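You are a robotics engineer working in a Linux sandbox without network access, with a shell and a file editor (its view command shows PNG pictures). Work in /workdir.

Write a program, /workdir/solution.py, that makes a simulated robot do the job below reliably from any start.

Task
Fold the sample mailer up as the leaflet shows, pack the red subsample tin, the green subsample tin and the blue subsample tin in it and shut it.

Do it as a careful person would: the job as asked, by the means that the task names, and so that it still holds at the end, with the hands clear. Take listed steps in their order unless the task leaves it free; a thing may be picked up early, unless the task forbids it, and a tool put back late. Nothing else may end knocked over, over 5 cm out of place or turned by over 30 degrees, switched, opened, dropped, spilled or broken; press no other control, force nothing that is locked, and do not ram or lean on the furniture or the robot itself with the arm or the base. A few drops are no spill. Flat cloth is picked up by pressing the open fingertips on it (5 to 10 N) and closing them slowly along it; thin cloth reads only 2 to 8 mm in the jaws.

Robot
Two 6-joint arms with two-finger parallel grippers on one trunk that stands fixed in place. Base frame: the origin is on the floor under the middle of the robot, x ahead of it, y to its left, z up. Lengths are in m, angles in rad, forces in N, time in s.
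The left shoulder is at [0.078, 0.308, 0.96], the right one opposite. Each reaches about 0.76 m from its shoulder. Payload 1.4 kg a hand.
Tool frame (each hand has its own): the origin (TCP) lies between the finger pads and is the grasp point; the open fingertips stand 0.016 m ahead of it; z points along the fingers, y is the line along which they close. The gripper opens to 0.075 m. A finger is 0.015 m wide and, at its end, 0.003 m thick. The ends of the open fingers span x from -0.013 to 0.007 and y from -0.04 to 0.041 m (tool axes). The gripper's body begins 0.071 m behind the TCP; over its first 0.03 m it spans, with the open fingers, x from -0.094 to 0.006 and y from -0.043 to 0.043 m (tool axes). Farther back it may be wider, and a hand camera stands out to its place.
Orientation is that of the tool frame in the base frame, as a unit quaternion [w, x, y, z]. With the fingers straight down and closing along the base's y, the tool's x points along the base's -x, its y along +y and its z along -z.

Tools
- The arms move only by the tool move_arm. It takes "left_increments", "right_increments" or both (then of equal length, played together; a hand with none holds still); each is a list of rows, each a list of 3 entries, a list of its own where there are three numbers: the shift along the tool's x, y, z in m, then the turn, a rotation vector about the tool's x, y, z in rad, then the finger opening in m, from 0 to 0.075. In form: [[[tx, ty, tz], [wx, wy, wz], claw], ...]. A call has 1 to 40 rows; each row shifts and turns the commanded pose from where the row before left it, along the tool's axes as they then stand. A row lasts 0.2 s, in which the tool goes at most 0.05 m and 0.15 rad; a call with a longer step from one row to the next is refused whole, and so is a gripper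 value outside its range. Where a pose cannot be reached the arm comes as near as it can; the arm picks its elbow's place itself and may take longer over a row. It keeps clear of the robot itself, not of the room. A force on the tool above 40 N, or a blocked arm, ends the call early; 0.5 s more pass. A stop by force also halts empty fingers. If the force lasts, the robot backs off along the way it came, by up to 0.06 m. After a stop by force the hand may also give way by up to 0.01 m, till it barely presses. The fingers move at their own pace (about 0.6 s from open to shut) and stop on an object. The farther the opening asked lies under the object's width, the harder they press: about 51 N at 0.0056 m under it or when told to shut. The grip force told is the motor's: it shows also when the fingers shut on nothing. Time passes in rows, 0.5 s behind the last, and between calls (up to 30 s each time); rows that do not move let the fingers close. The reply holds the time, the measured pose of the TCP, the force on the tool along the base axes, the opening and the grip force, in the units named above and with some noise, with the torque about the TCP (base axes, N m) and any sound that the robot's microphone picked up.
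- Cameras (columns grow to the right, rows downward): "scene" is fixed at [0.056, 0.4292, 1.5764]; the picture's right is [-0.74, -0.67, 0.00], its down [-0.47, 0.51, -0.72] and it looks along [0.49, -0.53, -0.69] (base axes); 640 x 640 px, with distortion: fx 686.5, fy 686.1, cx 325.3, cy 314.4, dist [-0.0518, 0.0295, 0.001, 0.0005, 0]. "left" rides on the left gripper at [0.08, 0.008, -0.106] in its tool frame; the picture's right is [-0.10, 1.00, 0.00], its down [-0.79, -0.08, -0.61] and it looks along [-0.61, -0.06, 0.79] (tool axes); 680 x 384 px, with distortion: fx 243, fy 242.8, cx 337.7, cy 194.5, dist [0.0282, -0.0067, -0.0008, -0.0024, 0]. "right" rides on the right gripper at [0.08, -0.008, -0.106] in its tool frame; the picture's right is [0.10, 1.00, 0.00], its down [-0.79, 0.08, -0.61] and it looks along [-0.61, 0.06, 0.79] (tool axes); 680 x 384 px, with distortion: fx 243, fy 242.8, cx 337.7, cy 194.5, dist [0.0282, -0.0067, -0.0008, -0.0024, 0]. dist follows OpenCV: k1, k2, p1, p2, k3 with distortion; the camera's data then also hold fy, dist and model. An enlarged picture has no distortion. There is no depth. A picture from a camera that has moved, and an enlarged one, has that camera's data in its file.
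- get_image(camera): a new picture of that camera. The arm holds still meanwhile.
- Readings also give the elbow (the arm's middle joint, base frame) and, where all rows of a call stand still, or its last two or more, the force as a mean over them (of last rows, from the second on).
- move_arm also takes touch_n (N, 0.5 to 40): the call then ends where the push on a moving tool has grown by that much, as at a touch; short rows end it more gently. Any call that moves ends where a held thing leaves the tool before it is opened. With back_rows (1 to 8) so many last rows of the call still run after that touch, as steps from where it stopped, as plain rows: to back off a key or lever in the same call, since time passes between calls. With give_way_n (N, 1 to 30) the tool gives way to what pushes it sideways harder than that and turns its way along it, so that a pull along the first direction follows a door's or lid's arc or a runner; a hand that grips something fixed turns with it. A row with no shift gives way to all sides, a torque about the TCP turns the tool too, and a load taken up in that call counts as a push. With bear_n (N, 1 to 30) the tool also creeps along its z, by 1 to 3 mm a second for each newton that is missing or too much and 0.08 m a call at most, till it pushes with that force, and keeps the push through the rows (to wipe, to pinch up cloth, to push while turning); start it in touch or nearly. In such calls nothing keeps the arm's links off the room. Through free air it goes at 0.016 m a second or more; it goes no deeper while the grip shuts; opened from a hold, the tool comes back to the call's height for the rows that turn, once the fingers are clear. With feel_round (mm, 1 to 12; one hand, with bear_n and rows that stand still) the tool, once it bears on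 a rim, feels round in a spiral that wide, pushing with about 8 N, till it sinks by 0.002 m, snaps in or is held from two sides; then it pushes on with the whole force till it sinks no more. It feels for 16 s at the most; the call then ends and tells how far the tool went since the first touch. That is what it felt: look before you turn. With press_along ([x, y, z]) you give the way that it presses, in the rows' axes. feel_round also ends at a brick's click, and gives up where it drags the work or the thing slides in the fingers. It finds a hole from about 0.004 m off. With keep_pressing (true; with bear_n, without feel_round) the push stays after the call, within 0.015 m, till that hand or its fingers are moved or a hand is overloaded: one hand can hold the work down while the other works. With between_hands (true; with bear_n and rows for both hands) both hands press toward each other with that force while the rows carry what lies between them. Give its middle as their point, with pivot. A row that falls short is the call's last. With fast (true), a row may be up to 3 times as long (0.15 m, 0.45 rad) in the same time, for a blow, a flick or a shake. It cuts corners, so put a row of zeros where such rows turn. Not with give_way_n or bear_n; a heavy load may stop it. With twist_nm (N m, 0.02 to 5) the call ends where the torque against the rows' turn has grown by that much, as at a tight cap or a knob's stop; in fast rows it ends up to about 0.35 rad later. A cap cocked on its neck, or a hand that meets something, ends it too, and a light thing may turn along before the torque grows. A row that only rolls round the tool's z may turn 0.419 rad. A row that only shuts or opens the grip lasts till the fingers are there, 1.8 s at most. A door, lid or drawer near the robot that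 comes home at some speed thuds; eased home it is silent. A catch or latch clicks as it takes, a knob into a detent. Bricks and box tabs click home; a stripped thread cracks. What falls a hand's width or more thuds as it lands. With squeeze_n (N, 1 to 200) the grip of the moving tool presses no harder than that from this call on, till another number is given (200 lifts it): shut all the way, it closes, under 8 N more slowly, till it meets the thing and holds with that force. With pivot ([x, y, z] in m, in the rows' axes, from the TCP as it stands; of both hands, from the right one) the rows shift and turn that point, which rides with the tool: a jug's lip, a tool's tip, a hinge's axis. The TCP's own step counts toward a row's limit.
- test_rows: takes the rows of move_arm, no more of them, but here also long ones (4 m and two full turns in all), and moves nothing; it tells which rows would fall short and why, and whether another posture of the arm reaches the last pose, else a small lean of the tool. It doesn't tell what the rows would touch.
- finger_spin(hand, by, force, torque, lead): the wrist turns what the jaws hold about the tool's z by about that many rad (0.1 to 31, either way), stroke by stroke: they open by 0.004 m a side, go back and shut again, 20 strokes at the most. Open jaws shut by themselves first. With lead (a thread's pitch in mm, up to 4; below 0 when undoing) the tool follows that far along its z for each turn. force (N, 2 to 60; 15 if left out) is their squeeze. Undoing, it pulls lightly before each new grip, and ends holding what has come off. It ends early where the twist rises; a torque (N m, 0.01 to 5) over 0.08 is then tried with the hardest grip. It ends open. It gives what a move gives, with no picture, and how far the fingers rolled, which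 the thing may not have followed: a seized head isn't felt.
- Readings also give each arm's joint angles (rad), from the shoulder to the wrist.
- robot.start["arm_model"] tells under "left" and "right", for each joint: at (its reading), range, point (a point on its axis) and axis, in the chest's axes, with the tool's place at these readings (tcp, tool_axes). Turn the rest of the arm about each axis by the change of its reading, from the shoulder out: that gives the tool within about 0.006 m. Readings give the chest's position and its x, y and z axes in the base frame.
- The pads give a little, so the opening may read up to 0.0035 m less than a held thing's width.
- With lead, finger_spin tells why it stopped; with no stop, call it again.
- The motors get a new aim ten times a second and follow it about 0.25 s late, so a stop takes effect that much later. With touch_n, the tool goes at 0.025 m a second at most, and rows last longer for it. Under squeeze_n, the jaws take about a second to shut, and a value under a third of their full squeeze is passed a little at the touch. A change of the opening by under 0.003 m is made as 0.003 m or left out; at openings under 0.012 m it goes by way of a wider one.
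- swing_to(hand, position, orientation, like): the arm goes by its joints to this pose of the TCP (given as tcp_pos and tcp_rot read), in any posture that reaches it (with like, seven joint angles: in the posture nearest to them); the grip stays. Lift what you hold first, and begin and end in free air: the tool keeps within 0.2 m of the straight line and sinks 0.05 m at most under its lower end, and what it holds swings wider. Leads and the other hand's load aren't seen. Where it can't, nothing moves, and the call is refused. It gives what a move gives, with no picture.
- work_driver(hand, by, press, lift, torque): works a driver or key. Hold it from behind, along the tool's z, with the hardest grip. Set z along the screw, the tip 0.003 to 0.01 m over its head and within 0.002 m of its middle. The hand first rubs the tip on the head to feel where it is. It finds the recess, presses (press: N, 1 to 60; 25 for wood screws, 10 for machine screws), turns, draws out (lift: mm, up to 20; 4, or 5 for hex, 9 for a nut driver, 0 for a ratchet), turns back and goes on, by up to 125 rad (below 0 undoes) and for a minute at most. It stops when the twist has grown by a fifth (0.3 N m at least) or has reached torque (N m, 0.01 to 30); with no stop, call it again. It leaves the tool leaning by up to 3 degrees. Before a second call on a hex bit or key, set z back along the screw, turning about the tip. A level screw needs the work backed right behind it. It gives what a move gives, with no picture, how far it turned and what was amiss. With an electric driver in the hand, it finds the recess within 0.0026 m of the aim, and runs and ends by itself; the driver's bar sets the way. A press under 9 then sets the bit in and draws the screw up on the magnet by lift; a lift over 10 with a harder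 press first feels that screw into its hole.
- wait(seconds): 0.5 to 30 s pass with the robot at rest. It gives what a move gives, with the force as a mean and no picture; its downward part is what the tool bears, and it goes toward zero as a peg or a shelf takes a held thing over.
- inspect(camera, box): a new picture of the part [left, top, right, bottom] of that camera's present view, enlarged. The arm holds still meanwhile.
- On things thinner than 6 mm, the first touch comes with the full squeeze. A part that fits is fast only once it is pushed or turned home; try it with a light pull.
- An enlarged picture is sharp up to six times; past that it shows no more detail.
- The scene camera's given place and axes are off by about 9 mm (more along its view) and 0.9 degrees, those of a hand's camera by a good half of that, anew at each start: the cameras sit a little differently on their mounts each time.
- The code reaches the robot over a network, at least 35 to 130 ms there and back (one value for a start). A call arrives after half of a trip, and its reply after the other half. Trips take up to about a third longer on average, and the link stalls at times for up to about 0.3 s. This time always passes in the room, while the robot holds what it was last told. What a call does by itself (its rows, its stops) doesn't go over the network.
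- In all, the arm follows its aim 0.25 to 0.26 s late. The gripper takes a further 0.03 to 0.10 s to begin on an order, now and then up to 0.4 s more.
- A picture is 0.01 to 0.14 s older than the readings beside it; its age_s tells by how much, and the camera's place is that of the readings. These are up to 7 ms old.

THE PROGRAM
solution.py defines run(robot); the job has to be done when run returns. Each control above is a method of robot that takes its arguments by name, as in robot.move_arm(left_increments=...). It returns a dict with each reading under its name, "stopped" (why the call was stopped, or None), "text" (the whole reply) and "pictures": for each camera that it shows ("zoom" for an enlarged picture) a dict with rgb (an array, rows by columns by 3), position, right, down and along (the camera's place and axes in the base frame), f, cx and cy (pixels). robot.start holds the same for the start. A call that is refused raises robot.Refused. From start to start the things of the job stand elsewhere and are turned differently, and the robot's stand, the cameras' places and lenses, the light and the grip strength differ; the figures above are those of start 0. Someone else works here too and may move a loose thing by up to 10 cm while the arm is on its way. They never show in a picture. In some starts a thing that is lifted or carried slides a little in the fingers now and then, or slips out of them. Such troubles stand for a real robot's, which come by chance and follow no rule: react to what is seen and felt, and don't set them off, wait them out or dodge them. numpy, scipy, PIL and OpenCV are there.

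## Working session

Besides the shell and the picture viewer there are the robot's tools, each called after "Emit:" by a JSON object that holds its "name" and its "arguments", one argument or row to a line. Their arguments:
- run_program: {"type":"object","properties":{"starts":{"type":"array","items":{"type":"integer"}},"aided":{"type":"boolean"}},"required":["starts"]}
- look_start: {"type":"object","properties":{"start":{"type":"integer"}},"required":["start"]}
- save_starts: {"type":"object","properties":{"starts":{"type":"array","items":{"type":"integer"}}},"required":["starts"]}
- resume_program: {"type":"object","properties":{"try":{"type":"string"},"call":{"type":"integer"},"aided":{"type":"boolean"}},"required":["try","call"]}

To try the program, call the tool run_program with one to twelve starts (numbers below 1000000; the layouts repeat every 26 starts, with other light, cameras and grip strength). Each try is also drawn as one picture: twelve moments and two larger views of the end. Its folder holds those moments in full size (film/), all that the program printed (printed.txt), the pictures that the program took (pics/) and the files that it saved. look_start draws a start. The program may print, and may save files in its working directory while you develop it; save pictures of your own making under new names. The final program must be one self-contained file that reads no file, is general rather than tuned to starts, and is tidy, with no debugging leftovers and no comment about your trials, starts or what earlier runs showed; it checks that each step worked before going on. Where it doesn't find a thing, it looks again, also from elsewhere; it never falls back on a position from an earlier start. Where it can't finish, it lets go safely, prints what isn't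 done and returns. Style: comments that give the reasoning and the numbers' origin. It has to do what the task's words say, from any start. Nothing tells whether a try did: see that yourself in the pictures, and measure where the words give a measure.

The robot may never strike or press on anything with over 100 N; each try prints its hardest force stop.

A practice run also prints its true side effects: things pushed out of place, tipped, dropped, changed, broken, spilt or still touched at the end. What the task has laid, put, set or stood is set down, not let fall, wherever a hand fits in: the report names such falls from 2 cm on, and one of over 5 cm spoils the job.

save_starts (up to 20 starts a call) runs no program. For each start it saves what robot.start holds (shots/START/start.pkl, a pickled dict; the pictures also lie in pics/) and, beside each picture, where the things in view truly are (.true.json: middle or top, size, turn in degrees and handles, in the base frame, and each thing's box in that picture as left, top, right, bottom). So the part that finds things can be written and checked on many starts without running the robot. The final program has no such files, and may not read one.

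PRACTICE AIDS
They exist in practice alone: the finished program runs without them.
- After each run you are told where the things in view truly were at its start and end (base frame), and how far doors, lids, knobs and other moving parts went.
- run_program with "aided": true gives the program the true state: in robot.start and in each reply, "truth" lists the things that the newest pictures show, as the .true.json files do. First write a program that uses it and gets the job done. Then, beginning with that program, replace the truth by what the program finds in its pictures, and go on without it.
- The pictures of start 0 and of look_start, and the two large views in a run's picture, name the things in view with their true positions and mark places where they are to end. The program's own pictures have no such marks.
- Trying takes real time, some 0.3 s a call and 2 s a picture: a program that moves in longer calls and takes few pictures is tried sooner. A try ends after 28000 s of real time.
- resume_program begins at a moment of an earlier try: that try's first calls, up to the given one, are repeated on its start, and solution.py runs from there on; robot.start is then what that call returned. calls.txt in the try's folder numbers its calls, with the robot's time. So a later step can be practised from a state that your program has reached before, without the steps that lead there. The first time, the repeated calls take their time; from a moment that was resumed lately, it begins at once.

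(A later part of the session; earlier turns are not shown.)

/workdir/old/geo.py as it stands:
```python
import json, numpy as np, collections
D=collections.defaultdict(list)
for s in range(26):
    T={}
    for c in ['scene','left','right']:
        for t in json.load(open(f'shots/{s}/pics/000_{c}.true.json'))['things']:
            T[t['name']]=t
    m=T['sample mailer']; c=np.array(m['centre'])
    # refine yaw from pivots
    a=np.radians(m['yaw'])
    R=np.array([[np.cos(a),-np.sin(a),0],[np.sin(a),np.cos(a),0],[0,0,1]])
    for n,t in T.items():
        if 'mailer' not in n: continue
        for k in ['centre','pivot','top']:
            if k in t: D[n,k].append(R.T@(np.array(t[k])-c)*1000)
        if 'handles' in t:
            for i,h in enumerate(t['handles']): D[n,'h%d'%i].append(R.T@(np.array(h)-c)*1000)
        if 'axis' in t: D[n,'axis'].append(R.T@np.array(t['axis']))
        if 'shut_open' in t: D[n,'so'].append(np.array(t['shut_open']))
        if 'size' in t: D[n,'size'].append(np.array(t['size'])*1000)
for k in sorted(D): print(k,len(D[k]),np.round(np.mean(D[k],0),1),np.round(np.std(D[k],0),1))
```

```bash
cd /workdir && cat src/e_hands.py | head -400
```

```text
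# ---------------------------------------------------------------- folding
#
# Card springs back. Measured on this mailer, a crease that was bent to 38, 75, 108, 136 and 160
# degrees comes to rest at 13, 32, 54, 69 and 84, and some 9 degrees further if it was held there for
# five seconds. So every fold is overbent. A long crease takes up to 0.25 N m while the whole mailer
# slides under 0.2 N, so one hand always holds it down. The hands' leans and spins in the tables
# below lie midway in the corridors where they clear the card, the table and each other.

def jaw_line(axes, way):
    """The direction from the middle of the jaws to the finger that lies more to this way."""
    return axes[:, 1] * np.sign(axes[:, 1] @ way)


def fork(mailer, axes, depth, push, u, opening):
    """The aim that has the near one of two open fingers depth mm under the front wall's edge."""
    tip = mailer.on("front", u, -109.3, -1.4) + depth / 1000 * axes[:, 2]
    lowest = TABLE - 0.001 + 0.006 * abs(axes[2, 0]) + 0.0025 * abs(axes[2, 1])     # grazing the table
    tip -= axes[:, 2] * max(0, lowest - tip[2]) / -axes[2, 2]
    return Aim(tip + jaw_line(axes, mailer.axes[:, 1]) * opening / 2, axes, opening, push)


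def astride(mailer, side, point, lean_u, lean_v, opening, finger, push=(0, 0, 0)):
    """The aim that has the outer (1) or inner (-1) finger at a point of a side flap."""
    axes = mailer.hand(0, side * lean_u, lean_v)
    return Aim(point - finger * jaw_line(axes, side * mailer.axes[:, 0]) * opening / 2, axes, opening, push)


# The middles of the flat blank's outer panels (mm).
PRESS_SPOTS = [(0, -80), (0, 232)] + mirrored([(113, -78), (182, 0), (113, 78), (104, 165)])


class Folder:
    """The two hands' moves on the mailer. Each starts and ends where the hands can see it."""

    def __init__(self, robot):
        self.robot, self.rig = robot, Rig(robot)
        self.arms = self.rig.arms
        self.home = Mailer([0.40, -0.03, TABLE], -90)   # where the mailer is to stand
        self.mailer = None                              # how it was last seen
        self.edge = None                                # x of the table's front edge
        self.holder = None                              # the hand that holds it down
        self.latched = set()
        self.grey = {hand: table_tint([View(robot.start["pictures"][hand])]) for hand in HANDS}

    # -- looking and holding

    def station(self, hand):
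        """Where a hand waits: out of the way, with the whole mailer beside the fingers in its picture."""
        side, square = self.arms[hand].side, Mailer(self.home.centre, -90)
        return Aim(square.at(side * 255, -70, 185), square.hand(-side * 10, side * 10, -5), 0.02)

    def stand_back(self, *hands):
        goals = {hand: self.station(hand) for hand in hands
                 if np.linalg.norm(self.arms[hand].aim.tip - self.station(hand).tip) > 0.002}
        if goals:
            self.rig.travel(goals, hold=1)

    def see(self, hand, points=None):
        """Take a hand camera's picture. Given points, it is enlarged to frame them."""
        arm, start = self.arms[hand], self.robot.start
        if points is None:
            picture = self.robot.get_image(camera=hand)["pictures"][hand]
        else:       # the first picture tells how the camera sits on the hand, and so where the points will show
            box = Sight(arm, start["pictures"][hand], arm.pose_in(start)).view.box_round(points)
            picture = self.robot.inspect(camera=hand, box=box)["pictures"]["zoom"]
        return Sight(arm, picture, arm.read_pose, [hull for each in self.arms.values() for hull in hand_hulls(each, each is arm)])

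    def evidence(self, sight):
        return Evidence(sight.view, sight.free, self.grey[sight.arm.hand])

    def look(self, expected=(), stay=()):
        """Measure the mailer anew. The angles just worked on are sought widely about the expected ones."""
        self.stand_back(*(hand for hand in HANDS if hand != self.holder and hand not in stay))
        fit = self.measure(self.mailer.folded(dict(expected)), dict(expected))
        self.mailer = fit.mailer(fit.x)
        return self.mailer

    def measure(self, guess, expected):
        """Fit the mailer to both cameras' pictures. A right fit has over 75 percent of its edges on
        edges in the pictures, a wrong one mostly under 62; then the mailer is sought up to 0.15 m around."""
        fixed = [f"{hand} {part}" for hand in self.latched for part in ("outer", "top", "inner", "front ear", "back ear")]
        around = [(0, 0, 0), (0, 0, 25), (0, 0, -25)] + [(80 * cos(way), 80 * sin(way), 0) for way in range(0, 360, 60)]
        for starts in (around[:1], around):
            starts, fits = [Mailer(guess.at(u, v, 0), guess.yaw + yaw, guess.angles) for u, v, yaw in starts], []
            evidence = [self.evidence(self.see(hand, np.array([start.corners() for start in starts]))) for hand in HANDS]
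            for start in starts:
                fits.append(Fit(evidence, start, expected if len(starts) == 1 else PANELS, fixed).run())
                if fits[-1].agreement() > 0.72:
                    return fits[-1]
        best = max(fits, key=lambda fit: fit.top)
        if best.agreement() < 0.6:
            raise Trouble("the mailer is not seen")
        return best

    def press_down(self, u, v, lean_u, lean_v, opening, force):
        """Pin the flat card to the table with the left fingertips."""
        mailer, axes = self.mailer, self.mailer.hand(-90, lean_u, lean_v)
        touch = Aim(mailer.at(u, v, 2.8 + 6 * abs(axes[2, 0]) + 2.5 * abs(axes[2, 1])), axes, opening)
        if not self.holder:
            self.rig.travel({"left": touch.shifted(0.06 * UP)})
        elif np.linalg.norm(self.arms["left"].aim.tip - touch.tip) > 0.008:
            self.lift_holder(touch.shifted(0.035 * UP), step=0.01)
        else:
            return
        self.rig.move({"left": touch.shifted(0.007 * UP)}, step=0.008)
        self.rig.settle("left")
        self.rig.move({"left": [touch, touch.but(push=-force * UP)]}, step=0.005)
        self.holder = "left"

    def lift_holder(self, *path, step=0.02):
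        hand, self.holder = self.holder, None
        eased = self.arms[hand].aim.but(push=(0, 0, 0))
        self.rig.move({hand: [eased, eased.shifted(0.007 * UP), *path]}, step=step)

    def hold_wall(self, hand, upright=88):
        """Pinch the front wall, stand it up, draw the mailer home and press the wall on the table."""
        if self.holder == hand:
            return self.mailer
        self.let_go()
        side, mailer = self.arms[hand].side, self.mailer

        def pinch(angle, opening=0.0, force=0, height=39, place=mailer):
            axes = rot(place.axes[:, 0], 90 - angle) @ place.hand(side * 90, side * 38)
            return Aim(place.folded({"front": angle}).on("front", side * 56, -51.5 - height), axes, opening, -force * UP)

        # Leaning by over 28 degrees, the hand would come close to the robot's shelf.
        angle = max(mailer.angles["front"], 62)
        astride_it = pinch(angle, 0.044).but(tip=pinch(mailer.angles["front"], height=48).tip)
        self.rig.travel({hand: astride_it.drawn_back(0.05)})
        self.rig.move({hand: astride_it.drawn_back(0.02)}, step=0.015)
        self.rig.settle(hand)
        self.rig.move({hand: astride_it.drawn_back(-0.012)}, step=0.008)
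        self.rig.settle(hand)
        self.rig.move({hand: [pinch(angle, 0.02), pinch(angle)]}, hold=4, squeeze_n=200)
        self.holder = hand
        if np.linalg.norm(mailer.centre - self.home.centre) > 0.008 or abs(mailer.yaw - self.home.yaw) > 3:
            self.rig.move({hand: pinch(angle, place=self.home)}, step=0.01, swing=0.04)
            self.mailer = mailer.placed(self.home)
        self.rig.move({hand: [pinch(to, force=force, place=self.mailer) for to, force in
                              ((angle, 4), ((angle + upright) / 2, 8), (upright, 10), (upright, 18))]}, swing=0.06)
        return self.look({"front": upright})

    def let_go(self):
        """Take the holding hand, if any, off the front wall."""
        if not self.holder:
            return
        hand, self.holder = self.holder, None
        eased = self.arms[hand].aim.but(push=(0, 0, 0))
        opened = eased.but(opening=0.028)
        self.rig.move({hand: eased})
        self.rig.move({hand: opened}, hold=1)
        self.rig.move({hand: [opened.shifted(0.05 * UP),
                              opened.shifted(self.mailer.axes @ [0.12 * self.arms[hand].side, -0.03, 0.07])]})
        if self.latched:
            self.look()
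        else:       # the wall springs outward and pushes the mailer back off the outer finger
            self.mailer = Mailer(self.mailer.at(0, 18, 0), self.mailer.yaw, self.mailer.angles)
            self.look({"front": 60})

    def back_off(self):
        """After a mishap, take all load off, open the fingers and draw both hands out the way they point."""
        self.holder = None
        # Leaning apart comes first: the robot refuses any other move of two hands that are very close.
        loose = {hand: Aim(arm.tip, rot("x", 5 * arm.side) @ arm.axes, min(max(arm.width + 0.012, 0.025), 0.075))
                 for hand, arm in self.arms.items() if np.linalg.norm(arm.tip - self.station(hand).tip) > 0.02}
        for distance in (0, 0.025, 0.06):
            for hand, aim in loose.items():
                with suppress(Trouble, self.robot.Refused):
                    self.rig.move({hand: aim.drawn_back(distance)}, hold=1, squeeze_n=200)

    # -- the flat blank

    def slide(self, goal):
        """Press both hands on the blank and take it as far toward a pose as one stroke can.

        Fingertips grip card little better than the table does. The blank follows them by some
        85 percent, and turns only if they are far apart and each on a small panel.
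        """
        mailer = self.mailer

        def way(hand, spot, share):
            arm, aims = self.arms[hand], []
            for part in np.linspace(0, share, 6):
                tip = mailer.toward(goal, part).at(*spot, 3.5)
                lean = np.interp(np.linalg.norm((tip - arm.foot)[:2]), (0.42, 0.62), (0, 34))
                aims.append(Aim(tip, rot("x", arm.side * 10) @ arm.leaning_back(tip, lean), 0))
            return aims

        def can_go(hand, aims):
            lifted = [aim.shifted(0.04 * UP) for aim in (aims[0], aims[-1])]
            return (min(aim.tip[0] for aim in aims) > max(self.edge + 0.03, 0.29)
                    and self.arms[hand].reaches([lifted[0], *aims[::5], lifted[1]], 0.1))

        def gap(pair):
            return min(left.tip[1] - right.tip[1] for left, right in zip(*pair))

        for share in (1, 0.7, 0.5, 0.35, 0.2):
            ways = [[aims for aims in (way(hand, spot, share) for spot in PRESS_SPOTS) if can_go(hand, aims)]
                    for hand in HANDS]
            pair = max(itertools.product(*ways), key=gap, default=None)
            if pair and gap(pair) > 0.19:
                break
        else:
            raise Trouble("the blank lies out of reach")
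        ways = dict(zip(HANDS, pair))
        self.rig.travel({hand: aims[0].shifted(0.04 * UP) for hand, aims in ways.items()})
        self.rig.move({hand: [aims[0].shifted(0.008 * UP), aims[0], aims[0].but(push=-8 * UP)]
                       for hand, aims in ways.items()}, step=0.008)
        self.rig.move({hand: [aim.but(push=-8 * UP + 3 * unit(drag + 1e-9)) for aim, drag in
                              zip(aims, np.gradient([aim.tip for aim in aims], axis=0))]
                       for hand, aims in ways.items()}, step=0.012)
        self.rig.move({hand: [aims[-1], aims[-1].shifted(0.04 * UP)] for hand, aims in ways.items()})
        self.mailer = mailer.toward(goal, 0.85 * share)
        self.look()

    def pry(self, hand, heel, way, spin, span, top, late_force):
        """Stand a flat flap's edge off the table, so that a finger fits under it.

        One finger pins the card beside the crease, the other bears on the flap's cut
        edge, and the hand tips back over the first.
        """
        mailer = self.mailer
        way, upright = mailer.axes @ [*way, 0.0], mailer.hand(spin)
        toe, wide = np.sign(upright[:, 1] @ way), span + 8

        def aim(lean, force=0, z=2.8, span=span, opening=wide):
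            axes = rot(np.cross(way, UP), lean) @ upright
            tip = mailer.at(*heel, z + 2.5 * max(0, sin(lean))) + toe * span / 2000 * axes[:, 1]
            return Aim(tip, axes, opening / 1000, -force * UP)

        level = -2.3    # the outer finger stands on the table, a card's thickness lower
        self.rig.travel({hand: aim(level, z=50, span=wide)})
        self.rig.move({hand: aim(level, z=12, span=wide)})
        self.rig.settle(hand)
        self.rig.move({hand: [aim(level, span=wide), aim(level, 14, span=wide)]}, step=0.005)
        self.rig.move({hand: aim(level, 14, opening=0)}, hold=5, squeeze_n=12)
        self.rig.move({hand: [aim(20, 16, span=span - 4, opening=0),
                              aim(top, late_force, span=span - 4, opening=0)]}, swing=0.05)
        self.rig.move({hand: aim(top, late_force, span=span - 4)}, hold=3, squeeze_n=200)
        self.rig.move({hand: [aim(top, z=3, span=wide), aim(top / 2, z=30, span=wide), aim(0, z=60, span=wide)]})

    def pry_side(self, hand):
        side = self.arms[hand].side
        self.pry(hand, (side * 157, -24), (side, 0), 0, 58, 38, 11)
        self.look({f"{hand} inner": 12})

    def pry_front(self):
        self.pry("right", (35, -42), (0, -1), 90, 67, 22, 18)
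        self.look({"front": 7})

    def low_front(self):
        """The front wall's angle for a finger that is to get under it. Small ones are seen up to 6 degrees too large."""
        return max(self.mailer.angles["front"] - 6, 5)

    def crack_back(self):
        """Pin the back wall and lift the base by its front wall, which leaves the back wall at 30 degrees."""
        mailer = self.mailer
        self.press_down(-45, 85, -22, 0, 0.03, 20)
        across, back = mailer.axes[:, 0], mailer.axes[:, 1]
        axes, hinge = mailer.hand(90, 8, -25), mailer.at(0, 51.5, 1.4)

        def lift(angle, front, effort=1):
            tilted, tilt = mailer.folded({"front": front}), rot(across, -angle)
            tilted.frames["base"] = tilt @ mailer.axes, hinge + tilt @ (mailer.at(0, 0, 1.4) - hinge)
            edge = tilted.on("front", 65, -109.3)
            inward = unit(mailer.at(65, 51.5, 0) - edge)
            push = np.interp(angle, (25, 60), (2.5, 0.8)) * inward + np.interp(angle, (10, 30), (2.2, 1.2)) * np.cross(across, inward)
            return fork(tilted, axes, 19, effort * push, 65, 0.04)

        front = self.low_front()
        under = lift(0, front, 0)
        before = under.shifted(-0.012 * back)
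        self.rig.travel({"right": before.shifted(0.05 * UP)})
        self.rig.move({"right": before.shifted(0.006 * UP)})
        self.rig.settle("right")
        self.rig.move({"right": [before, under]}, step=0.004)
        path = [under.but(push=2 * back), lift(0, max(front + 5, 15)), lift(3, max(front + 6, 22))]
        self.rig.follow("right", path + [lift(angle, 22) for angle in (10, 20, 30, 40, 50, 60, 73)], most=2.5, within=0.005, step=0.008)
        self.robot.wait(seconds=2)
        out = lift(30, front, 0)
        self.rig.move({"right": [lift(72, 20, 0), lift(50, 15, 0), out, out.shifted(-0.025 * back),
                                 out.shifted(0.05 * UP - 0.025 * back)]}, step=0.02)
        self.stand_back("right")
        # Bent like this, the blank would lie as well on its lid: the left hand puts the base down.
        self.press_down(-40, 25, -27, 0, 0.036, 22)
        self.look({"back": 26, "front": 10})

    # -- front and back wall

    def raise_front(self):
        """Hook a finger under the front wall and swing it to 104 degrees; it comes to rest at 50."""
        mailer = self.mailer
        self.press_down(-40, 25, -27, 0, 0.036, 22)
        back, first, opening = mailer.axes[:, 1], self.low_front(), 0.026

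        def swing(angle, effort=1):
            bent = mailer.folded({"front": angle})
            room = bent.on("front", 40, -109.3)[0] - 0.235      # between the hand's camera and the robot's shelf
            axes = mailer.hand(90, np.interp(angle, (40, 90), (12, 28)), -np.interp(room, (0.04, 0.085), (20, 40)))
            push = effort * bent.frame("front")[0] @ [0, np.interp(angle, (20, 50), (1.5, 0)),
                                                      np.interp(angle, (first, first + 10, first + 40), (1.5, 3.5, 3.2))]
            at_edge = fork(bent, axes, np.interp(angle, (10, 50), (8, 10)), push, 40, opening)
            on_face = Aim(bent.on("front", 40, -99.5, -1.4) + jaw_line(axes, back) * opening / 2, axes, opening, push)
            return at_edge.toward(on_face, np.interp(angle, (40, 55), (0, 1)))

        under = swing(first, 0)
        before = under.shifted(-0.014 * back)
        self.rig.travel({"right": before.shifted(0.07 * UP)})
        self.rig.move({"right": before.shifted(0.006 * UP)})
        self.rig.settle("right")
        self.rig.move({"right": [before, under, under.but(push=1.5 * back)]}, step=0.004)
        if self.rig.crank("right", swing, first, 50) > 40:
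            self.rig.crank("right", swing, 50, 104, lead=16)
            self.rig.move({"right": [swing(angle, 0) for angle in (90, 70, 55)]}, step=0.015)
        out = swing(40, 0)
        self.rig.move({"right": [out, out.shifted(-0.015 * back), out.shifted(0.04 * UP - 0.015 * back)]}, step=0.015)
        self.look({"front": 50})

    def raise_back(self):
        """Swing the back wall over by the lid's right wing and press it flat, so that it rests upright."""
        self.press_down(-30, -2, -18, -11, 0.0, 20)
        mailer = self.look()
        across, back = mailer.axes[:, 0], mailer.axes[:, 1]
        angles = (30, 42, 54, 66, 78, 89, 110, 150)

        def by_wing(angle, opening=0.0, moment=0.17, down=None):
            # The wing is pinched 126 mm from the crease. Past upright the hand also keeps the mailer down.
            sweep = np.interp(angle, angles, (-5, 3, 10, 20, 32, 35, 35, 35))
            wing = np.interp(angle, angles, (28, 26, 22, 15, 5, -3, -6, -22))
            bent = mailer.folded({"back": angle, "right wing": wing})
            push = (bent.normal("back") * moment / 0.126 if down is None else
                    -down * UP - back * (moment / 0.126 + down * cos(angle)) / sin(angle))
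            axes = rot(across, angle - 90) @ rot(UP, -wing) @ mailer.hand(90, 90 - sweep)
            return Aim(bent.on("right wing", 94, 177.5), axes, opening, push)

        first = mailer.angles["back"]
        pinch = by_wing(first, 0.046, 0)
        round_it = pinch.shifted(-np.interp(first, (30, 70), (0.013, 0)) * mailer.normal("back"))
        self.rig.travel({"right": round_it.shifted(0.05 * across + 0.06 * UP)})
        self.rig.move({"right": round_it.shifted(0.05 * across)})
        self.rig.settle("right")
        self.rig.move({"right": round_it}, step=0.01)
        self.rig.move({"right": pinch.but(opening=0.02)})
        self.rig.move({"right": pinch.but(opening=0)}, squeeze_n=10, hold=4)
        self.rig.follow("right", [by_wing(angle) for angle in angles[1:6] if angle > first + 4], step=0.012, most=2)
        self.rig.move({"right": by_wing(89)}, squeeze_n=200, hold=3, leaning=True)
        self.rig.move({"right": by_wing(89, down=10)}, leaning=True)
        self.lift_holder(*(Aim(mailer.at(*place), mailer.hand(-90, *lean), 0) for place, lean in (
            ((-40, -12, 70), (-18, -11)), ((-200, -40, 90), (-18, -5)), ((-215, 40, 110), (-15, 8)))), step=0.03)
        self.rig.move({"right": [by_wing(angle, 0, moment, down) for angle, down, moment in (
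            (98, 10, 0.18), (108, 8, 0.19), (120, 6, 0.19), (140, 4.5, 0.24))]}, step=0.008, leaning=True)
        seen = self.look({"back": 135, "right wing": -15}, stay=HANDS)
        if seen.angles["back"] < 115:
            raise Trouble("the back wall did not come over")

        def on_wall(angle, force=0, gap=0):
            # Pressed straight down, the fingertips would slide down the wall's slope to the crease.
            tip = seen.folded({"back": angle}).on("back", -45, 96.5, -1.4 - gap) + 0.003 * UP
            return Aim(tip, seen.hand(-90, -25, 3), 0, -force * UP - min(0.4 * force, 3.4) * back)

        near = on_wall(134, gap=8)
        way_in = [near.shifted(0.04 * UP + 0.01 * back - 0.1 * across), near.shifted(0.02 * UP + 0.01 * back), near]
        self.rig.move({"left": way_in})
        self.rig.move({"left": [on_wall(136), on_wall(140, 7)]}, step=0.005)
        for angle, force in ((150, 13), (157, 18), (163, 22)):
            self.rig.move({"left": on_wall(angle, force), "right": by_wing(150, 0, 0.08, 1.5)}, step=0.004)
        self.robot.wait(seconds=8)
        self.rig.move({"left": [on_wall(152, 6), on_wall(140, 4)],
                       "right": [by_wing(146, 0, 0.1, 2), by_wing(138, 0, 0.15, 3)]}, step=0.006)
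        self.rig.move({"left": [on_wall(136), *way_in[::-1], Aim(seen.at(-240, 20, 110), seen.hand(-90, -20), 0)]}, step=0.02)
        self.rig.move({"right": [by_wing(angle, 0, moment, down) for angle, down, moment in (
            (134, 3, 0.16), (120, 5, 0.12), (105, 7, 0.06), (94, 7, 0), (94, 0, 0))]}, step=0.012)
        opened = by_wing(94, 0.04, 0)
        self.rig.move({"right": opened}, hold=2)
        out = opened.drawn_back(0.04)
        self.rig.move({"right": [out, out.shifted(0.06 * across - 0.03 * back)]})
        self.look({"back": 91, "right wing": 0, "left back ear": -20, "right back ear": -20})

    def poke_back(self, hand):
        """Nudge the back wall, which rests anywhere in a band of ten degrees, to just short of upright.

        Further out, its ear would stand in the inner wall's way; further in, the lid's wing would.
        """
        side = self.arms[hand].side

        def behind(angle, force=0.0, gap=0):
            bent = mailer.folded({"back": angle})
            axes = rot(mailer.axes[:, 0], max(angle, 84) - 90) @ mailer.hand(side * 90, side * 58)
            return Aim(bent.on("lid", side * 72, 163.5, 18.6 - gap), axes, 0.04, force * bent.normal("back"))

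        for goal in (85, 88, 91):
            mailer = self.hold_wall(OTHER[hand])
            near = behind(mailer.angles["back"], gap=15)
            self.rig.travel({hand: near.drawn_back(0.085)})
            self.rig.move({hand: near})
            self.rig.move({hand: behind(goal, 0.6)}, step=0.006)
            self.rig.move({hand: behind(80, gap=6)}, step=0.008)
            self.rig.move({hand: behind(80, gap=6).drawn_back(0.085)})
```

```bash
cd /workdir && sed -n 400,720p src/e_hands.py
```

```text
            self.rig.move({hand: behind(80, gap=6).drawn_back(0.085)})
            if self.look({"back": 85}).angles["back"] >= 81:
                return

    # -- ears and sides

    def fold_ear(self, hand, wall):
        """Push an ear round with shut fingers and hold it there."""
        mailer, side = self.hold_wall(OTHER[hand]), self.arms[hand].side
        name, outward = f"{hand} {wall} ear", side * mailer.axes[:, 0]
        first, top = mailer.angles[name], 138
        # Rows: the ear's angle, the hand's spin, its lean outward and its lean to the back.
        if wall == "front":
            table = (90, 75, 45, -10), (120, 90, 42, 0)
        elif first < 38:    # a back ear that points back has to be fetched from behind first
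            table, top = ((-12, -30, 42, -14), (10, -30, 44, -28), (50, -30, 44, -30), (70, -30, 46, -36), (92, -30, 50, -34)), 94
        else:
            table = (45, 80, 45, -32), (70, 80, 43, -28), (110, 80, 42, -26), (138, 80, 38, -30)

        def push(angle, force=1.6, gap=0.0):
            bent, (angles, *columns) = mailer.folded({name: angle}), zip(*table)
            spin, lean_u, lean_v = (np.interp(angle, angles, column) for column in columns)
            aim = touching(bent, name, side * 122, 73.5 if wall == "back" else -73.5,
                           mailer.hand(side * spin, side * lean_u, lean_v), force)
            return aim.shifted(-gap * bent.normal(name))

        near = push(first, 0, 0.009)
        self.rig.travel({hand: near.shifted(0.07 * outward + 0.02 * UP)})
        self.rig.move({hand: [near.shifted(0.04 * outward + 0.01 * UP), near]})
        self.rig.crank(hand, push, first, top, lead=20, most=2.5)
        self.robot.wait(seconds=6)
        out = push(top - 62, 0)
        self.rig.move({hand: [push(top - 25, 0), push(top - 45, 0), out, out.shifted(0.04 * outward),
                              out.shifted(0.08 * outward + 0.05 * UP)]}, step=0.02)
        self.look({name: 0.57 * top})

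    def raise_side(self, hand):
        """Hook a finger under a side flap and stand it up; it comes to rest at 47 degrees."""
        mailer, side = self.hold_wall(OTHER[hand]), self.arms[hand].side
        outer, top, inner = (f"{hand} {part}" for part in ("outer", "top", "inner"))
        first, outward = max(mailer.angles[outer], 0), side * mailer.axes[:, 0]
        tipped = mailer.rolled(hand) - mailer.angles[outer]

        def swing(angle, effort=1):
            bent = mailer.folded({outer: angle, top: np.interp(angle - first, (0, 25), (0, 8 * effort)),
                                  inner: np.interp(angle - first, (0, 4, 25), (tipped, tipped + 10, 18 + 7 * effort))})
            push = effort * bent.frame(inner)[0] @ [-side * np.interp(angle, (8, 25), (0.8, -0.3)), 0, 1.2]
            edge = bent.on(inner, side * 213.7, -18, -1.4)
            under = edge + min(0.012, (edge[2] - TABLE - 0.003) / cos(48)) * mailer.hand(0, side * 48)[:, 2]
            on_face = astride(mailer, side, bent.on(inner, side * 197, -18, -1.4), 48,
                              np.interp(angle, (30, 80), (0, -35)), 0.044, 1, push)
            return astride(mailer, side, under, 48, 0, 0.044, 1, push).toward(on_face, np.interp(angle, (10, 28), (0, 1)))

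        under = swing(first, 0)
        before = under.shifted(0.022 * outward)
        self.rig.travel({hand: before.shifted(0.04 * UP)})
        self.rig.move({hand: before.shifted(0.005 * UP)})
        self.rig.settle(hand)
        self.rig.move({hand: [before, under]}, step=0.006)
        self.rig.crank(hand, swing, first, max(28, first + 4), lead=7, most=2)
        self.rig.crank(hand, swing, max(28, first + 4), 92, lead=14, most=2)
        self.robot.wait(seconds=3)
        self.rig.move({hand: [swing(75, 0.5), swing(58, 0), swing(42, 0), swing(42, 0).drawn_back(0.035)]}, step=0.015)
        self.look({outer: 47, top: 3, inner: 16})

    def roll_side(self, hand):
        """Roll the inner wall over the ears into the box, then lever its tab into the slot."""
        mailer, side = self.hold_wall(OTHER[hand]), self.arms[hand].side
        outer, top, inner = (f"{hand} {part}" for part in ("outer", "top", "inner"))

        def roll(total, gap=0):
            # Pushed close to its crease, the inner wall takes the other two panels along before it bends.
            def at(*values):
                return np.interp(total, (66, 124, 156, 180, 204, 230), values)
            wall, rim = at(47, 92, 92, 91, 90, 89), at(3, 9, 36, 56, 76, 82)
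            bent = mailer.folded({outer: wall, top: rim, inner: total - wall - rim})
            push = bent.frame(inner)[0] @ [side * at(0, 0.3, 1.6, 2, 2, 1.4), 0, at(0, 1.5, 3.8, 3.8, 3.6, 2.2)]
            point = bent.on(inner, side * at(170, 170, 170, 171, 173, 186), -18, -1.4 - gap) + 0.002 * UP
            return astride(mailer, side, point, at(48, 44, 28, 18, 16, 8), at(-10, -35, -31, -29, -29, -27),
                           at(0.04, 0.04, 0.04, 0.04, 0.04, 0.038), -1, push)

        clicks = self.rig.clicks
        self.rig.travel({hand: roll(66, 16).drawn_back(0.05)})
        self.rig.move({hand: [roll(66, 16), roll(66, 6)]}, step=0.015)
        for first, last in ((66, 124), (124, 160), (160, 204), (204, 230)):
            self.rig.crank(hand, roll, first, last, lead=24, most=3)
        if self.look({outer: 89, top: 82, inner: 59}, stay=HANDS).angles[outer] > 75:
            self.latch(hand)
        upright = astride(self.mailer, side, self.mailer.at(side * 103.6, -15, 47), 0, -24, 0.0275, 1)
        # Rolled inward, this wrist is close to the other hand, so it leans back out as the fingers open.
        self.rig.move({hand: self.arms[hand].aim.toward(upright, 0.25).but(opening=0.026, push=(0, 0, 0))}, hold=2, squeeze_n=200)
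        self.rig.move({hand: [upright, upright.shifted(0.035 * UP), upright.shifted(mailer.axes @ [side * 0.08, -0.02, 0.06])]}, step=0.02)
        # A loose wall springs back to 50 degrees. One that was upright before has clicked already.
        shut = {outer: 89.5, top: 88, inner: 91.5, f"{hand} front ear": 90, f"{hand} back ear": 90}
        if self.rig.clicks == clicks and mailer.angles[outer] < 85:
            self.look({outer: 70, top: 45, inner: 45})
        elif self.look(shut).angles[outer] > 80:
            self.latched.add(hand)
            self.mailer = self.mailer.folded(shut)

    def latch(self, hand):
        """Clamp the doubled side wall (85.1 to 94.6 mm from the middle, 61 high) and roll it inward till it clicks."""
        mailer, side, clicks = self.mailer, self.arms[hand].side, self.rig.clicks

        def deep(z, opening):
            return astride(mailer, side, mailer.at(side * 94.6, -15, z), 0, -24, opening, 1)

        def rolled(lean):
            depth = (14 + 9.5 * sin(lean)) / cos(lean)
            width = 9.5 * cos(lean) + depth * sin(lean)
            return astride(mailer, side, mailer.at(side * 85.1, -15, 61 - depth), -lean, -24, width / 1000, -1, -8 * UP).but(opening=0)

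        self.rig.move({hand: [deep(36, 0.028), deep(35, 0.016), deep(35, 0.0095).but(opening=0)]}, step=0.002, swing=0.05, hold=3)
        self.rig.move({hand: deep(35, 0.0095).but(opening=0.013)}, hold=1)
        self.rig.move({hand: deep(47, 0.0095).but(opening=0.013)}, step=0.005)
        self.rig.settle(hand)
        self.rig.move({hand: deep(47, 0.0095).but(opening=0)}, hold=6, squeeze_n=30)
        for lean in (14, 19, 24):
            self.rig.move({hand: rolled(lean)}, swing=0.04)
            if self.rig.clicks > clicks:
                return

    def press_rim(self, hand):
        """Press a side wall's narrow top flat: rolling leaves its inner edge up to 15 degrees high."""
        self.let_go()
        mailer, side = self.mailer, self.arms[hand].side

        def press(gap, force=0):
            return Aim(mailer.at(side * 87, -8, 61 + gap), mailer.hand(side * 90, -side * 5, -10), 0, -force * UP)

        beside = press(45).shifted(0.07 * side * mailer.axes[:, 0])
        self.rig.travel({hand: beside})
        self.rig.move({hand: [press(25), press(6)]}, step=0.015)
        self.rig.settle(hand)
        self.rig.move({hand: [press(0), press(0, 14)]}, step=0.005)
        self.robot.wait(seconds=6)
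        self.rig.move({hand: [press(0), press(25), beside]})
        self.look()

    # -- the lid

    def bend_lid_back(self, hand):
        """Bend the lid backward, out of the wrists' way."""
        mailer, side = self.hold_wall(OTHER[hand]), self.arms[hand].side

        def push(angle, force=3, gap=0):
            bent = mailer.folded({"lid": -angle})
            axes = mailer.hand(side * 90, side * 32, np.interp(angle, (0, 55), (-38, -20)))
            return Aim(bent.on("lid", side * 52, 184.4, 3.9 + gap), axes, 0, -force * bent.normal("lid"))

        first = -mailer.angles["lid"]
        before = push(min(first, 0), 0, 40).shifted(0.04 * side * mailer.axes[:, 0])
        self.rig.travel({hand: before})
        self.rig.move({hand: push(first, 0, 8)})
        self.rig.crank(hand, push, first, 56, lead=18, most=2)
        self.rig.move({hand: [push(35, 0), push(10, 0), before]})
        self.look({"lid": -18})

    def crack_wing(self, hand):
        """Pinch a wing and turn it about its crease; it comes to rest at 50 degrees."""
        mailer, side, name = self.hold_wall(OTHER[hand], 90), self.arms[hand].side, f"{hand} wing"

        def pinch(angle, lid, opening=0.0, depth=12):
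            bent = mailer.folded({name: angle, "lid": lid})
            z, x = (bent.frame(name)[0] @ way for way in ([-side * cos(20), -sin(20), 0], [side * sin(20), -cos(20), 0]))
            return Aim(bent.on(name, side * (81.7 + depth), 167.4), np.c_[x, np.cross(z, x), z], opening)

        first, lid = max(mailer.angles[name], 6), max(mailer.angles["lid"], -14)
        # The hand cannot lean as far back as the lid does, but its tips go along the wing as it stands.
        way_in = [pinch(first, lid, 0.056).but(tip=mailer.on(name, side * (81.7 + depth), 167.4)) for depth in (72, 12)]
        self.rig.travel({hand: way_in[0].shifted(0.02 * UP)})
        self.rig.move({hand: way_in})
        self.rig.move({hand: pinch(first, lid, 0.012)}, step=0.006)
        self.rig.jaws(hand, 0, 4, squeeze_n=200)
        self.rig.move({hand: [pinch(angle, np.interp(angle, (first, 50), (lid, -4)))
                              for angle in np.linspace(first, 98, 7)[1:]]}, swing=0.08)
        self.robot.wait(seconds=4)
        self.rig.move({hand: [pinch(80, -4), pinch(62, -4)]})
        self.rig.jaws(hand, 0.04, 2)
        self.rig.move({hand: pinch(62, -4, 0.04).drawn_back(0.06)})
        self.rig.travel({hand: pinch(15, -10, 0.056, 75)})
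        self.look({name: 52, "lid": mailer.angles["lid"]})

    def fold_wing(self, hand):
        """Push a wing on round, then clamp it against the lid, so that it rests just inside square."""
        mailer, side, name = self.hold_wall(OTHER[hand], 90), self.arms[hand].side, f"{hand} wing"
        first, lid = mailer.angles[name], mailer.angles["lid"]
        axes = rot(mailer.axes[:, 0], -8) @ rot(UP, -side * 12) @ mailer.hand(side * 90, side * 68)
        back = jaw_line(axes, mailer.axes[:, 1])

        def push(angle, effort=1, gap=0):
            bent = mailer.folded({name: angle, "lid": lid + effort * np.interp(angle, (first, first + 15, max(90, first + 20), 120), (0, 4, 0, -4))})
            point = bent.on(name, side * np.interp(angle, (60, 120), (113.7, 117.7)), 165.4,
                            -1.4 - gap - np.interp(angle, (0, 90), (5, 0)))
            force = effort * np.interp(angle, (first, first + 25), (0.5, 2))
            return Aim(point + 0.028 * back, axes, 0.056, force * bent.normal(name))

        def clamp(depth, opening):
            corner = mailer.on("lid", side * 83, 167.4, -2)
            return Aim(corner + (axes[:, 2] * depth - back * opening / 2) / 1000, axes, opening / 1000)

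        near = push(first, 0, 8)
        self.rig.travel({hand: near.drawn_back(0.045).shifted(0.02 * UP)})
        self.rig.move({hand: [near.drawn_back(0.045), near]})
        for start, end in ((first, 95), (95, 128)):
            self.rig.crank(hand, push, start, end, lead=22, most=2.5)
        self.rig.move({hand: [clamp(36, 44), clamp(45, 36), clamp(48, 29)]}, step=0.005, hold=1)
        self.robot.wait(seconds=6)
        self.rig.move({hand: [clamp(45, 44), clamp(25, 58), clamp(-10, 62), clamp(-50, 62)]}, step=0.012)
        self.look({name: 96, "lid": lid})

    def crack_tuck(self, hand):
        """Pinch the tuck flap and turn it about its crease; it comes to rest at 50 degrees."""
        mailer, side = self.hold_wall(OTHER[hand], 90), self.arms[hand].side
        first, lid = mailer.angles["tuck"], mailer.angles["lid"]

        def pinch(angle, lid, opening=0.0, askew=0):
            axes = rot(mailer.axes[:, 0], angle + lid + askew) @ mailer.hand(side * 90, side * 50)
            return Aim(mailer.folded({"tuck": angle, "lid": lid}).on("tuck", side * 45, 231.2), axes, opening)

        askew = max(0, 6 - first - lid)     # the hand cannot lean as far back as the lid does
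        round_it = pinch(first, lid, 0.056, askew)
        self.rig.travel({hand: round_it.drawn_back(0.065).shifted(0.03 * side * mailer.axes[:, 0])})
        self.rig.move({hand: [round_it.drawn_back(0.065), round_it]})
        self.rig.move({hand: pinch(first + askew, lid, 0.012)})
        self.rig.jaws(hand, 0, 4, squeeze_n=200)
        self.rig.move({hand: [pinch(angle, min(lid, 76 - angle)) for angle in np.linspace(first + askew, 96, 7)[1:]]}, swing=0.08)
        self.robot.wait(seconds=4)
        self.rig.move({hand: [pinch(76, lid), pinch(54, lid)]})
        self.rig.jaws(hand, 0.04, 2)
        self.rig.move({hand: pinch(54, lid, 0.04).drawn_back(0.07)})
        self.look({"tuck": 50, "lid": lid})

    def crease_lid(self):
        """Swing the lid nearly shut with a fingertip on the tuck flap; it comes to rest at 36 degrees."""
        self.let_go()
        mailer = self.mailer
        first, tuck = mailer.angles["lid"], mailer.angles["tuck"]

        def push(lid, effort=1, gap=0.0):
            # This close to its crease, the flap bends by only 12 degrees.
            bent = mailer.folded({"lid": lid, "tuck": tuck + effort * np.interp(lid - first, (0, 60), (0, 12))})
            axes = mailer.hand(15, 15, -22)
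            force = effort * np.interp(lid - first, (0, 30, 80), (0.2, 1.2, 1.9))
            return touching(bent, "tuck", 10, 228, axes, force, (0, force * np.interp(lid, (0, 80), (-0.3, 0.4)))
                            ).shifted(-gap * bent.normal("tuck"))

        near = push(first, 0, 0.01)
        self.rig.travel({"right": near.shifted(0.04 * UP + 0.13 * mailer.axes[:, 0])})
        self.rig.move({"right": [near.shifted(0.035 * UP), near]})
        self.rig.settle("right")
        self.rig.crank("right", push, first, 63, lead=12, most=1.5)
        self.robot.wait(seconds=6)
        self.rig.move({"right": [push(52, 0.5), push(40, 0), push(28, 0), push(28, 0).shifted(0.03 * UP)]}, step=0.012)
        self.look({"lid": 36, "tuck": tuck})

    def tuck_in(self):
        """Bend the tuck flap with one finger till its edge is behind the front wall; the other finger
        then takes the lid down. Fingertips slide freely on the card, so nothing here rests on friction."""
        mailer = self.mailer
        back, rest, first = mailer.axes[:, 1], mailer.angles["lid"], mailer.angles["tuck"]

        def fence(u, gap, force=0.0, z=30):
            # The light box would slide, turn or tip, so the flat side of the left fingers lies across its back.
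            axes = rot(UP, np.interp(u, (60, 120), (0, 15))) @ mailer.hand(0, -61)
            return Aim(mailer.at(-u, 58.9 + gap, z), axes, 0, -force * back)

        def on_flap(lid, tuck, reach, opening, on_tuck=0.0, on_lid=0.0, gap=0):
            bent, axes = mailer.folded({"lid": lid, "tuck": tuck}), mailer.hand(90, 20, 20 - max(lid, 45))
            return Aim(bent.on("tuck", -32, 209.2 + reach, -1.4 - gap) + jaw_line(axes, back) * opening / 2, axes, opening,
                       on_tuck * bent.normal("tuck") + on_lid * bent.normal("lid"))

        def on_lid(lid, lean, opening, force):
            bent, axes = mailer.folded({"lid": lid}), mailer.hand(90, 20, -lean)
            return Aim(bent.on("lid", -32, 187, -1.4) - jaw_line(axes, back) * opening / 2, axes, opening, force * bent.normal("lid"))

        way_in = [fence(150, 12, z=70), fence(110, 12, z=50), fence(60, 10, z=38), fence(6, 10)]
        above = on_flap(rest, first, 34, 0.04, gap=30)
        self.rig.travel({"left": way_in[0], "right": above.drawn_back(0.02)})
        self.rig.move({"left": way_in[1:], "right": [above, above, on_flap(rest, first, 34, 0.04, gap=12)]})
        self.rig.settle(*HANDS)
        self.rig.move({"left": [fence(6, 0), fence(6, 0, 0.6)]}, step=0.003)
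        # The lid gives by up to 14 degrees; at 48 the flap's edge still passes 25 mm over the front wall.
        # From 105 degrees on the flap fits behind that wall, and its crease takes 0.125 N m.
        high = max(rest + 2, 48)
        path = [on_flap(lid, tuck, *rest_of_row) for lid, tuck, *rest_of_row in (
            (rest, first, 34, 0.04), ((rest + high) / 2, 68, 33, 0.04, 1.4), (high, 80, 31, 0.04, 2.6), (high, 92, 30, 0.04, 3.4),
            (high, 104, 30, 0.036, 3.8), (high, 112, 30, 0.032, 4, 0.8), (high, 117, 31, 0.032, 4, 1.3)) if tuck >= first]
        path += [on_flap(lid, 117, 31, 0.032, 4, 0.65 + 0.05 * (lid - rest)) for lid in (54, 60, 65, 70) if lid > high + 2]
        lag, (left, right) = np.zeros(3), self.arms.values()
        for aim in path:
            # Where the left fingers have got to tells how far the box has slid.
            slid = back * np.clip((left.tip - left.aim.tip) @ back, -0.012, 0.012)
            self.rig.move({"right": aim.shifted(slid + lag), "left": fence(6, 0, max(0.6, aim.push @ back - 0.5))}, step=0.005)
            lag = np.clip(lag + 0.7 * (aim.tip + slid - right.tip), -0.01, 0.01)
        # Let go of any sooner, the lid would pull the flap out again.
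        down = [on_lid(*row).shifted(slid) for row in
                ((72, 38, 0.036, 2), (76, 24, 0.044, 2.5), (82, 12, 0.052, 3.5), (91, 10, 0.052, 6))]
        self.rig.move({"right": down, "left": [fence(6, 0, 1), fence(6, 2), fence(6, 8), fence(6, 10)]}, step=0.005, hold=3)
        self.rig.move({"left": way_in[-2::-1], "right": [down[-1].but(push=(0, 0, 0)).shifted(up * UP) for up in (0, 0.02, 0.06)]})
        self.look({"lid": 84, "tuck": 94})

    def press_lid(self):
        """Press the lid home and hold it there, so that its crease springs back less."""
        mailer = self.mailer

        def press(lid, force=0.0, gap=0.0):
            bent = mailer.folded({"lid": lid})
            return touching(bent, "lid", 4, 189, mailer.hand(90, 20, -10)).but(push=-force * UP).shifted(gap * UP)

        first = mailer.angles["lid"]
        self.rig.travel({"right": press(first, gap=0.05)})
        self.rig.move({"right": press(first, gap=0.006)})
        self.rig.settle("right")
        self.rig.move({"right": [press(first, 1), press(max(first, 80), 3), press(90, 5), press(92, 8)]}, step=0.005)
        self.robot.wait(seconds=12)
        self.rig.move({"right": [press(90), press(90, gap=0.01), press(90, gap=0.06)]}, step=0.01)
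        self.look({"lid": 90, "tuck": 90})
```

```bash
cd /workdir && cat pc.py; ls runs/132_start68/pics | head -40; head -24 runs/132_start68/calls.txt | cut -c1-120
```

```text
"""python3 pc.py run_start call,call,.. [width] [cols]: the pictures taken at these calls"""
import sys,glob
from PIL import Image,ImageDraw
d=glob.glob('runs/'+sys.argv[1]+'*')[0]; W=int(sys.argv[3]) if len(sys.argv)>3 else 440; C=int(sys.argv[4]) if len(sys.argv)>4 else 3
calls=[int(l.split()[0]) for l in open(d+'/calls.txt') if l.split()[-1] in('inspect','get_image')]
fs=sorted((f for f in glob.glob(d+'/pics/*.png') if not f.split('/')[-1].startswith('000_')),key=lambda p:int(p.split('/')[-1].split('_')[0]))
by=dict(zip(calls[::-1],fs[::-1])); want=[min(by,key=lambda c:abs(c-int(x))) for x in sys.argv[2].split(',')]; H=W*384//680
M=Image.new('RGB',(W*min(C,len(want)),H*-(-len(want)//C)))
for i,c in enumerate(want):
    im=Image.open(by[c]).convert('RGB'); im.thumbnail((W,H),Image.LANCZOS); im=im.point(lambda v:int(255*(v/255)**0.8)); ImageDraw.Draw(im).text((4,4),str(c),fill=(255,255,0)); M.paste(im,(i%C*W,i//C*H))
M.save('v/m.png')
000_left.json
000_left.png
000_right.json
000_right.png
000_scene.json
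000_scene.png
001_left.json
001_left.png
002_right.json
002_right.png
004_left.json
004_left.png
005_right.json
005_right.png
007_left.json
007_left.png
008_right.json
008_right.png
014_right.json
014_right.png
016_right.json
016_right.png
019_right.json
019_right.png
021_right.json
021_right.png
024_left.json
024_left.png
025_right.json
025_right.png
026_left.json
026_left.png
027_right.json
027_right.png
028_left.json
028_left.png
029_right.json
029_right.png
031_left.json
031_left.png
1 0.1 s get_image
2 0.1 s get_image
3 2.7 s move_arm
4 2.8 s get_image
5 2.8 s get_image
6 4.7 s move_arm
7 4.8 s get_image
8 5.0 s get_image
9 6.7 s move_arm
10 8.6 s move_arm
11 13.3 s move_arm
12 13.3 s get_image
13 17.0 s move_arm
14 17.1 s get_image
15 22.0 s move_arm
16 22.0 s get_image
17 26.1 s move_arm
18 26.2 s get_image
19 31.5 s move_arm
20 31.5 s get_image
21 31.7 s get_image
22 31.9 s get_image
23 31.9 s get_image
24 32.0 s get_image
```

```bash
cd /workdir && cat mock.py | head -80; python3 pc.py 132_start68 7,8 440 2
```

```text
"""python3 mock.py starts [opts]: v verbose, c clearances, f full calibration aims, x=..,y=..,w=.. home"""
import sys,pickle,json,os,copy,traceback
src=open('solution.py').read(); geo=open('geo.py').read(); os.makedirs('/tmp/mock',exist_ok=True); os.chdir('/tmp/mock'); G={}; exec(compile(src,'solution.py','exec'),G); exec(geo,G)
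import numpy as np
from scipy.spatial.transform import Rotation as Rot
from scipy.spatial import cKDTree
opt=dict((a.split('=')+[1])[:2] for a in sys.argv[2:])
G['log']=lambda *a:None
class Mock:
    class Refused(Exception): pass
    def __init__(s,n):
        s.start=pickle.load(open(f'/workdir/shots/{n}/start.pkl','rb')); s.verbose='v' in opt; s.full='f' in opt
        s.start['truth']=json.load(open(f'/workdir/shots/{n}/pics/000_scene.true.json'))['things']; s.start['pictures']['zoom']=s.start['pictures']['left']
        s.K={h:G['Arm'](s.start,h) for h in ('left','right')}; s.q={h:s.K[h].zero.copy() for h in s.K}; s.qc=copy.deepcopy(s.q)
        s.cmd={h:(np.array(s.start[h+'_tcp_pos']),s.K[h].read_pose[1]) for h in s.K}; s.rep=dict(s.start); s.n=0; s.t=0; s.rows=0
    def move_arm(s,**kw):
        s.n+=1; s.rep=dict(s.rep); name=[f.name for f in traceback.extract_stack()]
        for h in s.K:
            rows=kw.get(h+'_increments')
            if not rows: continue
            p,R=s.cmd[h]
            for t,w,g in rows:
                assert np.linalg.norm(t)<=0.05 and np.linalg.norm(w)<=0.15
                p=p+R@t; R=R@Rot.from_rotvec(w).as_matrix()
            s.q[h]=job.arms[h].q.copy()
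            s.cmd[h]=(p,R); a,A=s.K[h].chain(s.q[h])[:2]
            s.rep[h+'_tcp_pos']=a.tolist(); s.rep[h+'_tcp_rot']=Rot.from_matrix(A).as_quat()[[3,0,1,2]].tolist(); s.rep[h+'_gripper_width']=0.041 if ('pick_tin' in name or 'carry' in name) and g==0 else g
            s.rep[h+'_joint angles']=np.insert(s.q[h],2,0).tolist(); n=len(rows)
        s.rep['heard']='click' if any(f.f_code.co_name=='latch' and f.f_locals.get('lean')==24 for f,_ in traceback.walk_stack(None)) else None
        s.t+=n*0.2+0.6; s.rep['time']=s.t; s.rows+=n
        return s.rep
    def noisy(s,j,g,expected):
        if 'n' not in opt or j.stage<2: return g
        r=np.random.default_rng([int(opt['n']),s.n,j.layout]); h=j.flat_home if j.stage<4 else j.home; k=1 if j.holder else 1.6
        if j.stage<4 and j.holder and not expected: return g
        a={n:g.angles[n]+r.uniform(-5,5) for n in expected if not any(n.startswith(x) and 'wing' not in n for x in j.latched)}
        if j.stage in(4,5) and 'back' not in expected: a['back']=r.uniform(68,92)
        if j.stage in(9,) and 'lid' not in expected: a['lid']=r.uniform(-24,-12)
        return G['Mailer'](h.at(*(k*r.uniform(-11,11,2)),0),h.yaw+k*r.uniform(-1,1)*(7 if j.stage<4 else 3),{**g.angles,**a})
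    def wait(s,seconds): s.t+=seconds; return s.rep
    def inspect(s,camera,box): return dict(pictures={'zoom':s.start['pictures'][camera]},truth=s.start['truth'])
    def get_image(s,camera): return dict(pictures={camera:s.start['pictures'][camera]},truth=s.start['truth'])
found={}; LOW=[]; last={}
def note(key,val,txt):
    if key not in found or val<found[key][0]: found[key]=(val,txt)
_cf=G['Arm'].command_for; _fold=G['Mailer'].folded; _init=G['Aim'].__init__
def command_for(arm,aim):
    r=_cf(arm,aim); st=[f.name for f in traceback.extract_stack()]; fn=[n for n in st[st.index('attempt')+2:] if n not in('move','_logged','command_for','<lambda>','<dictcomp>')] if 'attempt' in st else ['?']
    where=st[st.index('attempt')+2][:10]+'>'+'/'.join(fn[-2:])+':'+arm.hand[0]
    if arm.leant>1: note((where,'lean'),-arm.leant,f'{arm.leant:.0f}')
    if 'c' in opt and job.mailer is not None:
        C=G['arm_cloud'](arm,arm.q+arm.bend(arm.q),aim.opening); al=np.concatenate(list(C.values())); last[arm.hand]=al[::2]
        if al[:,1].max()>0.42: note((where,'ymax'),-al[:,1].max(),f'{al[:,1].max():.3f}')
        sh=np.linalg.norm(np.maximum(0,np.c_[al[:,0]-0.165,al[:,2]-0.855,0.78-al[:,2]]),axis=1).min()*1000
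        if sh<20: note((where,'shelf'),sh,f'{sh:.0f}')
        if job.stage>=2 and job.stage!=9: LOW.append(job.home.flat('base',al[al[:,2]<0.74+0.026]))
        if len(last)==2:
            d=cKDTree(last['left']).query(last['right'],distance_upper_bound=0.04)[0].min()*1000
            if d<30: note((where,'LR'),d,f'{d:.0f}')
        if 'pack' in st and 'travel' not in fn:
            for n in G['PANELS']:
                d=G['pdist'](job.mailer,n,al)
                if d<10 and n!='base': note((where,n),d,f'{d:.0f}')
        if 'travel' in fn:
            m=TRUE.get('m') or job.mailer
            for n in G['PANELS']:
                d=G['pdist'](m,n,al)
                if d<10: note((where,n),d,f'{d:.0f}')
            z=(al[:,2].min()-0.74)*1000
            if z<26: note((where,'table'),z,f'{z:.0f}')
    return r
G['Arm'].command_for=command_for; TRUE={}
_look=G['Folder'].look
def look(s,expected=(),stay=()):
    TRUE['m']=s.mailer.folded(dict(expected)); r=_look(s,expected,stay); TRUE.clear(); return r
G['Folder'].look=look
_survey=G['Job'].survey
def survey(s):
    _survey(s); h=s.home
    s.home=G['Mailer']([float(opt.get('x',h.centre[0])),float(opt.get('y',h.centre[1])),0.74],float(opt.get('w',h.yaw)))
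```

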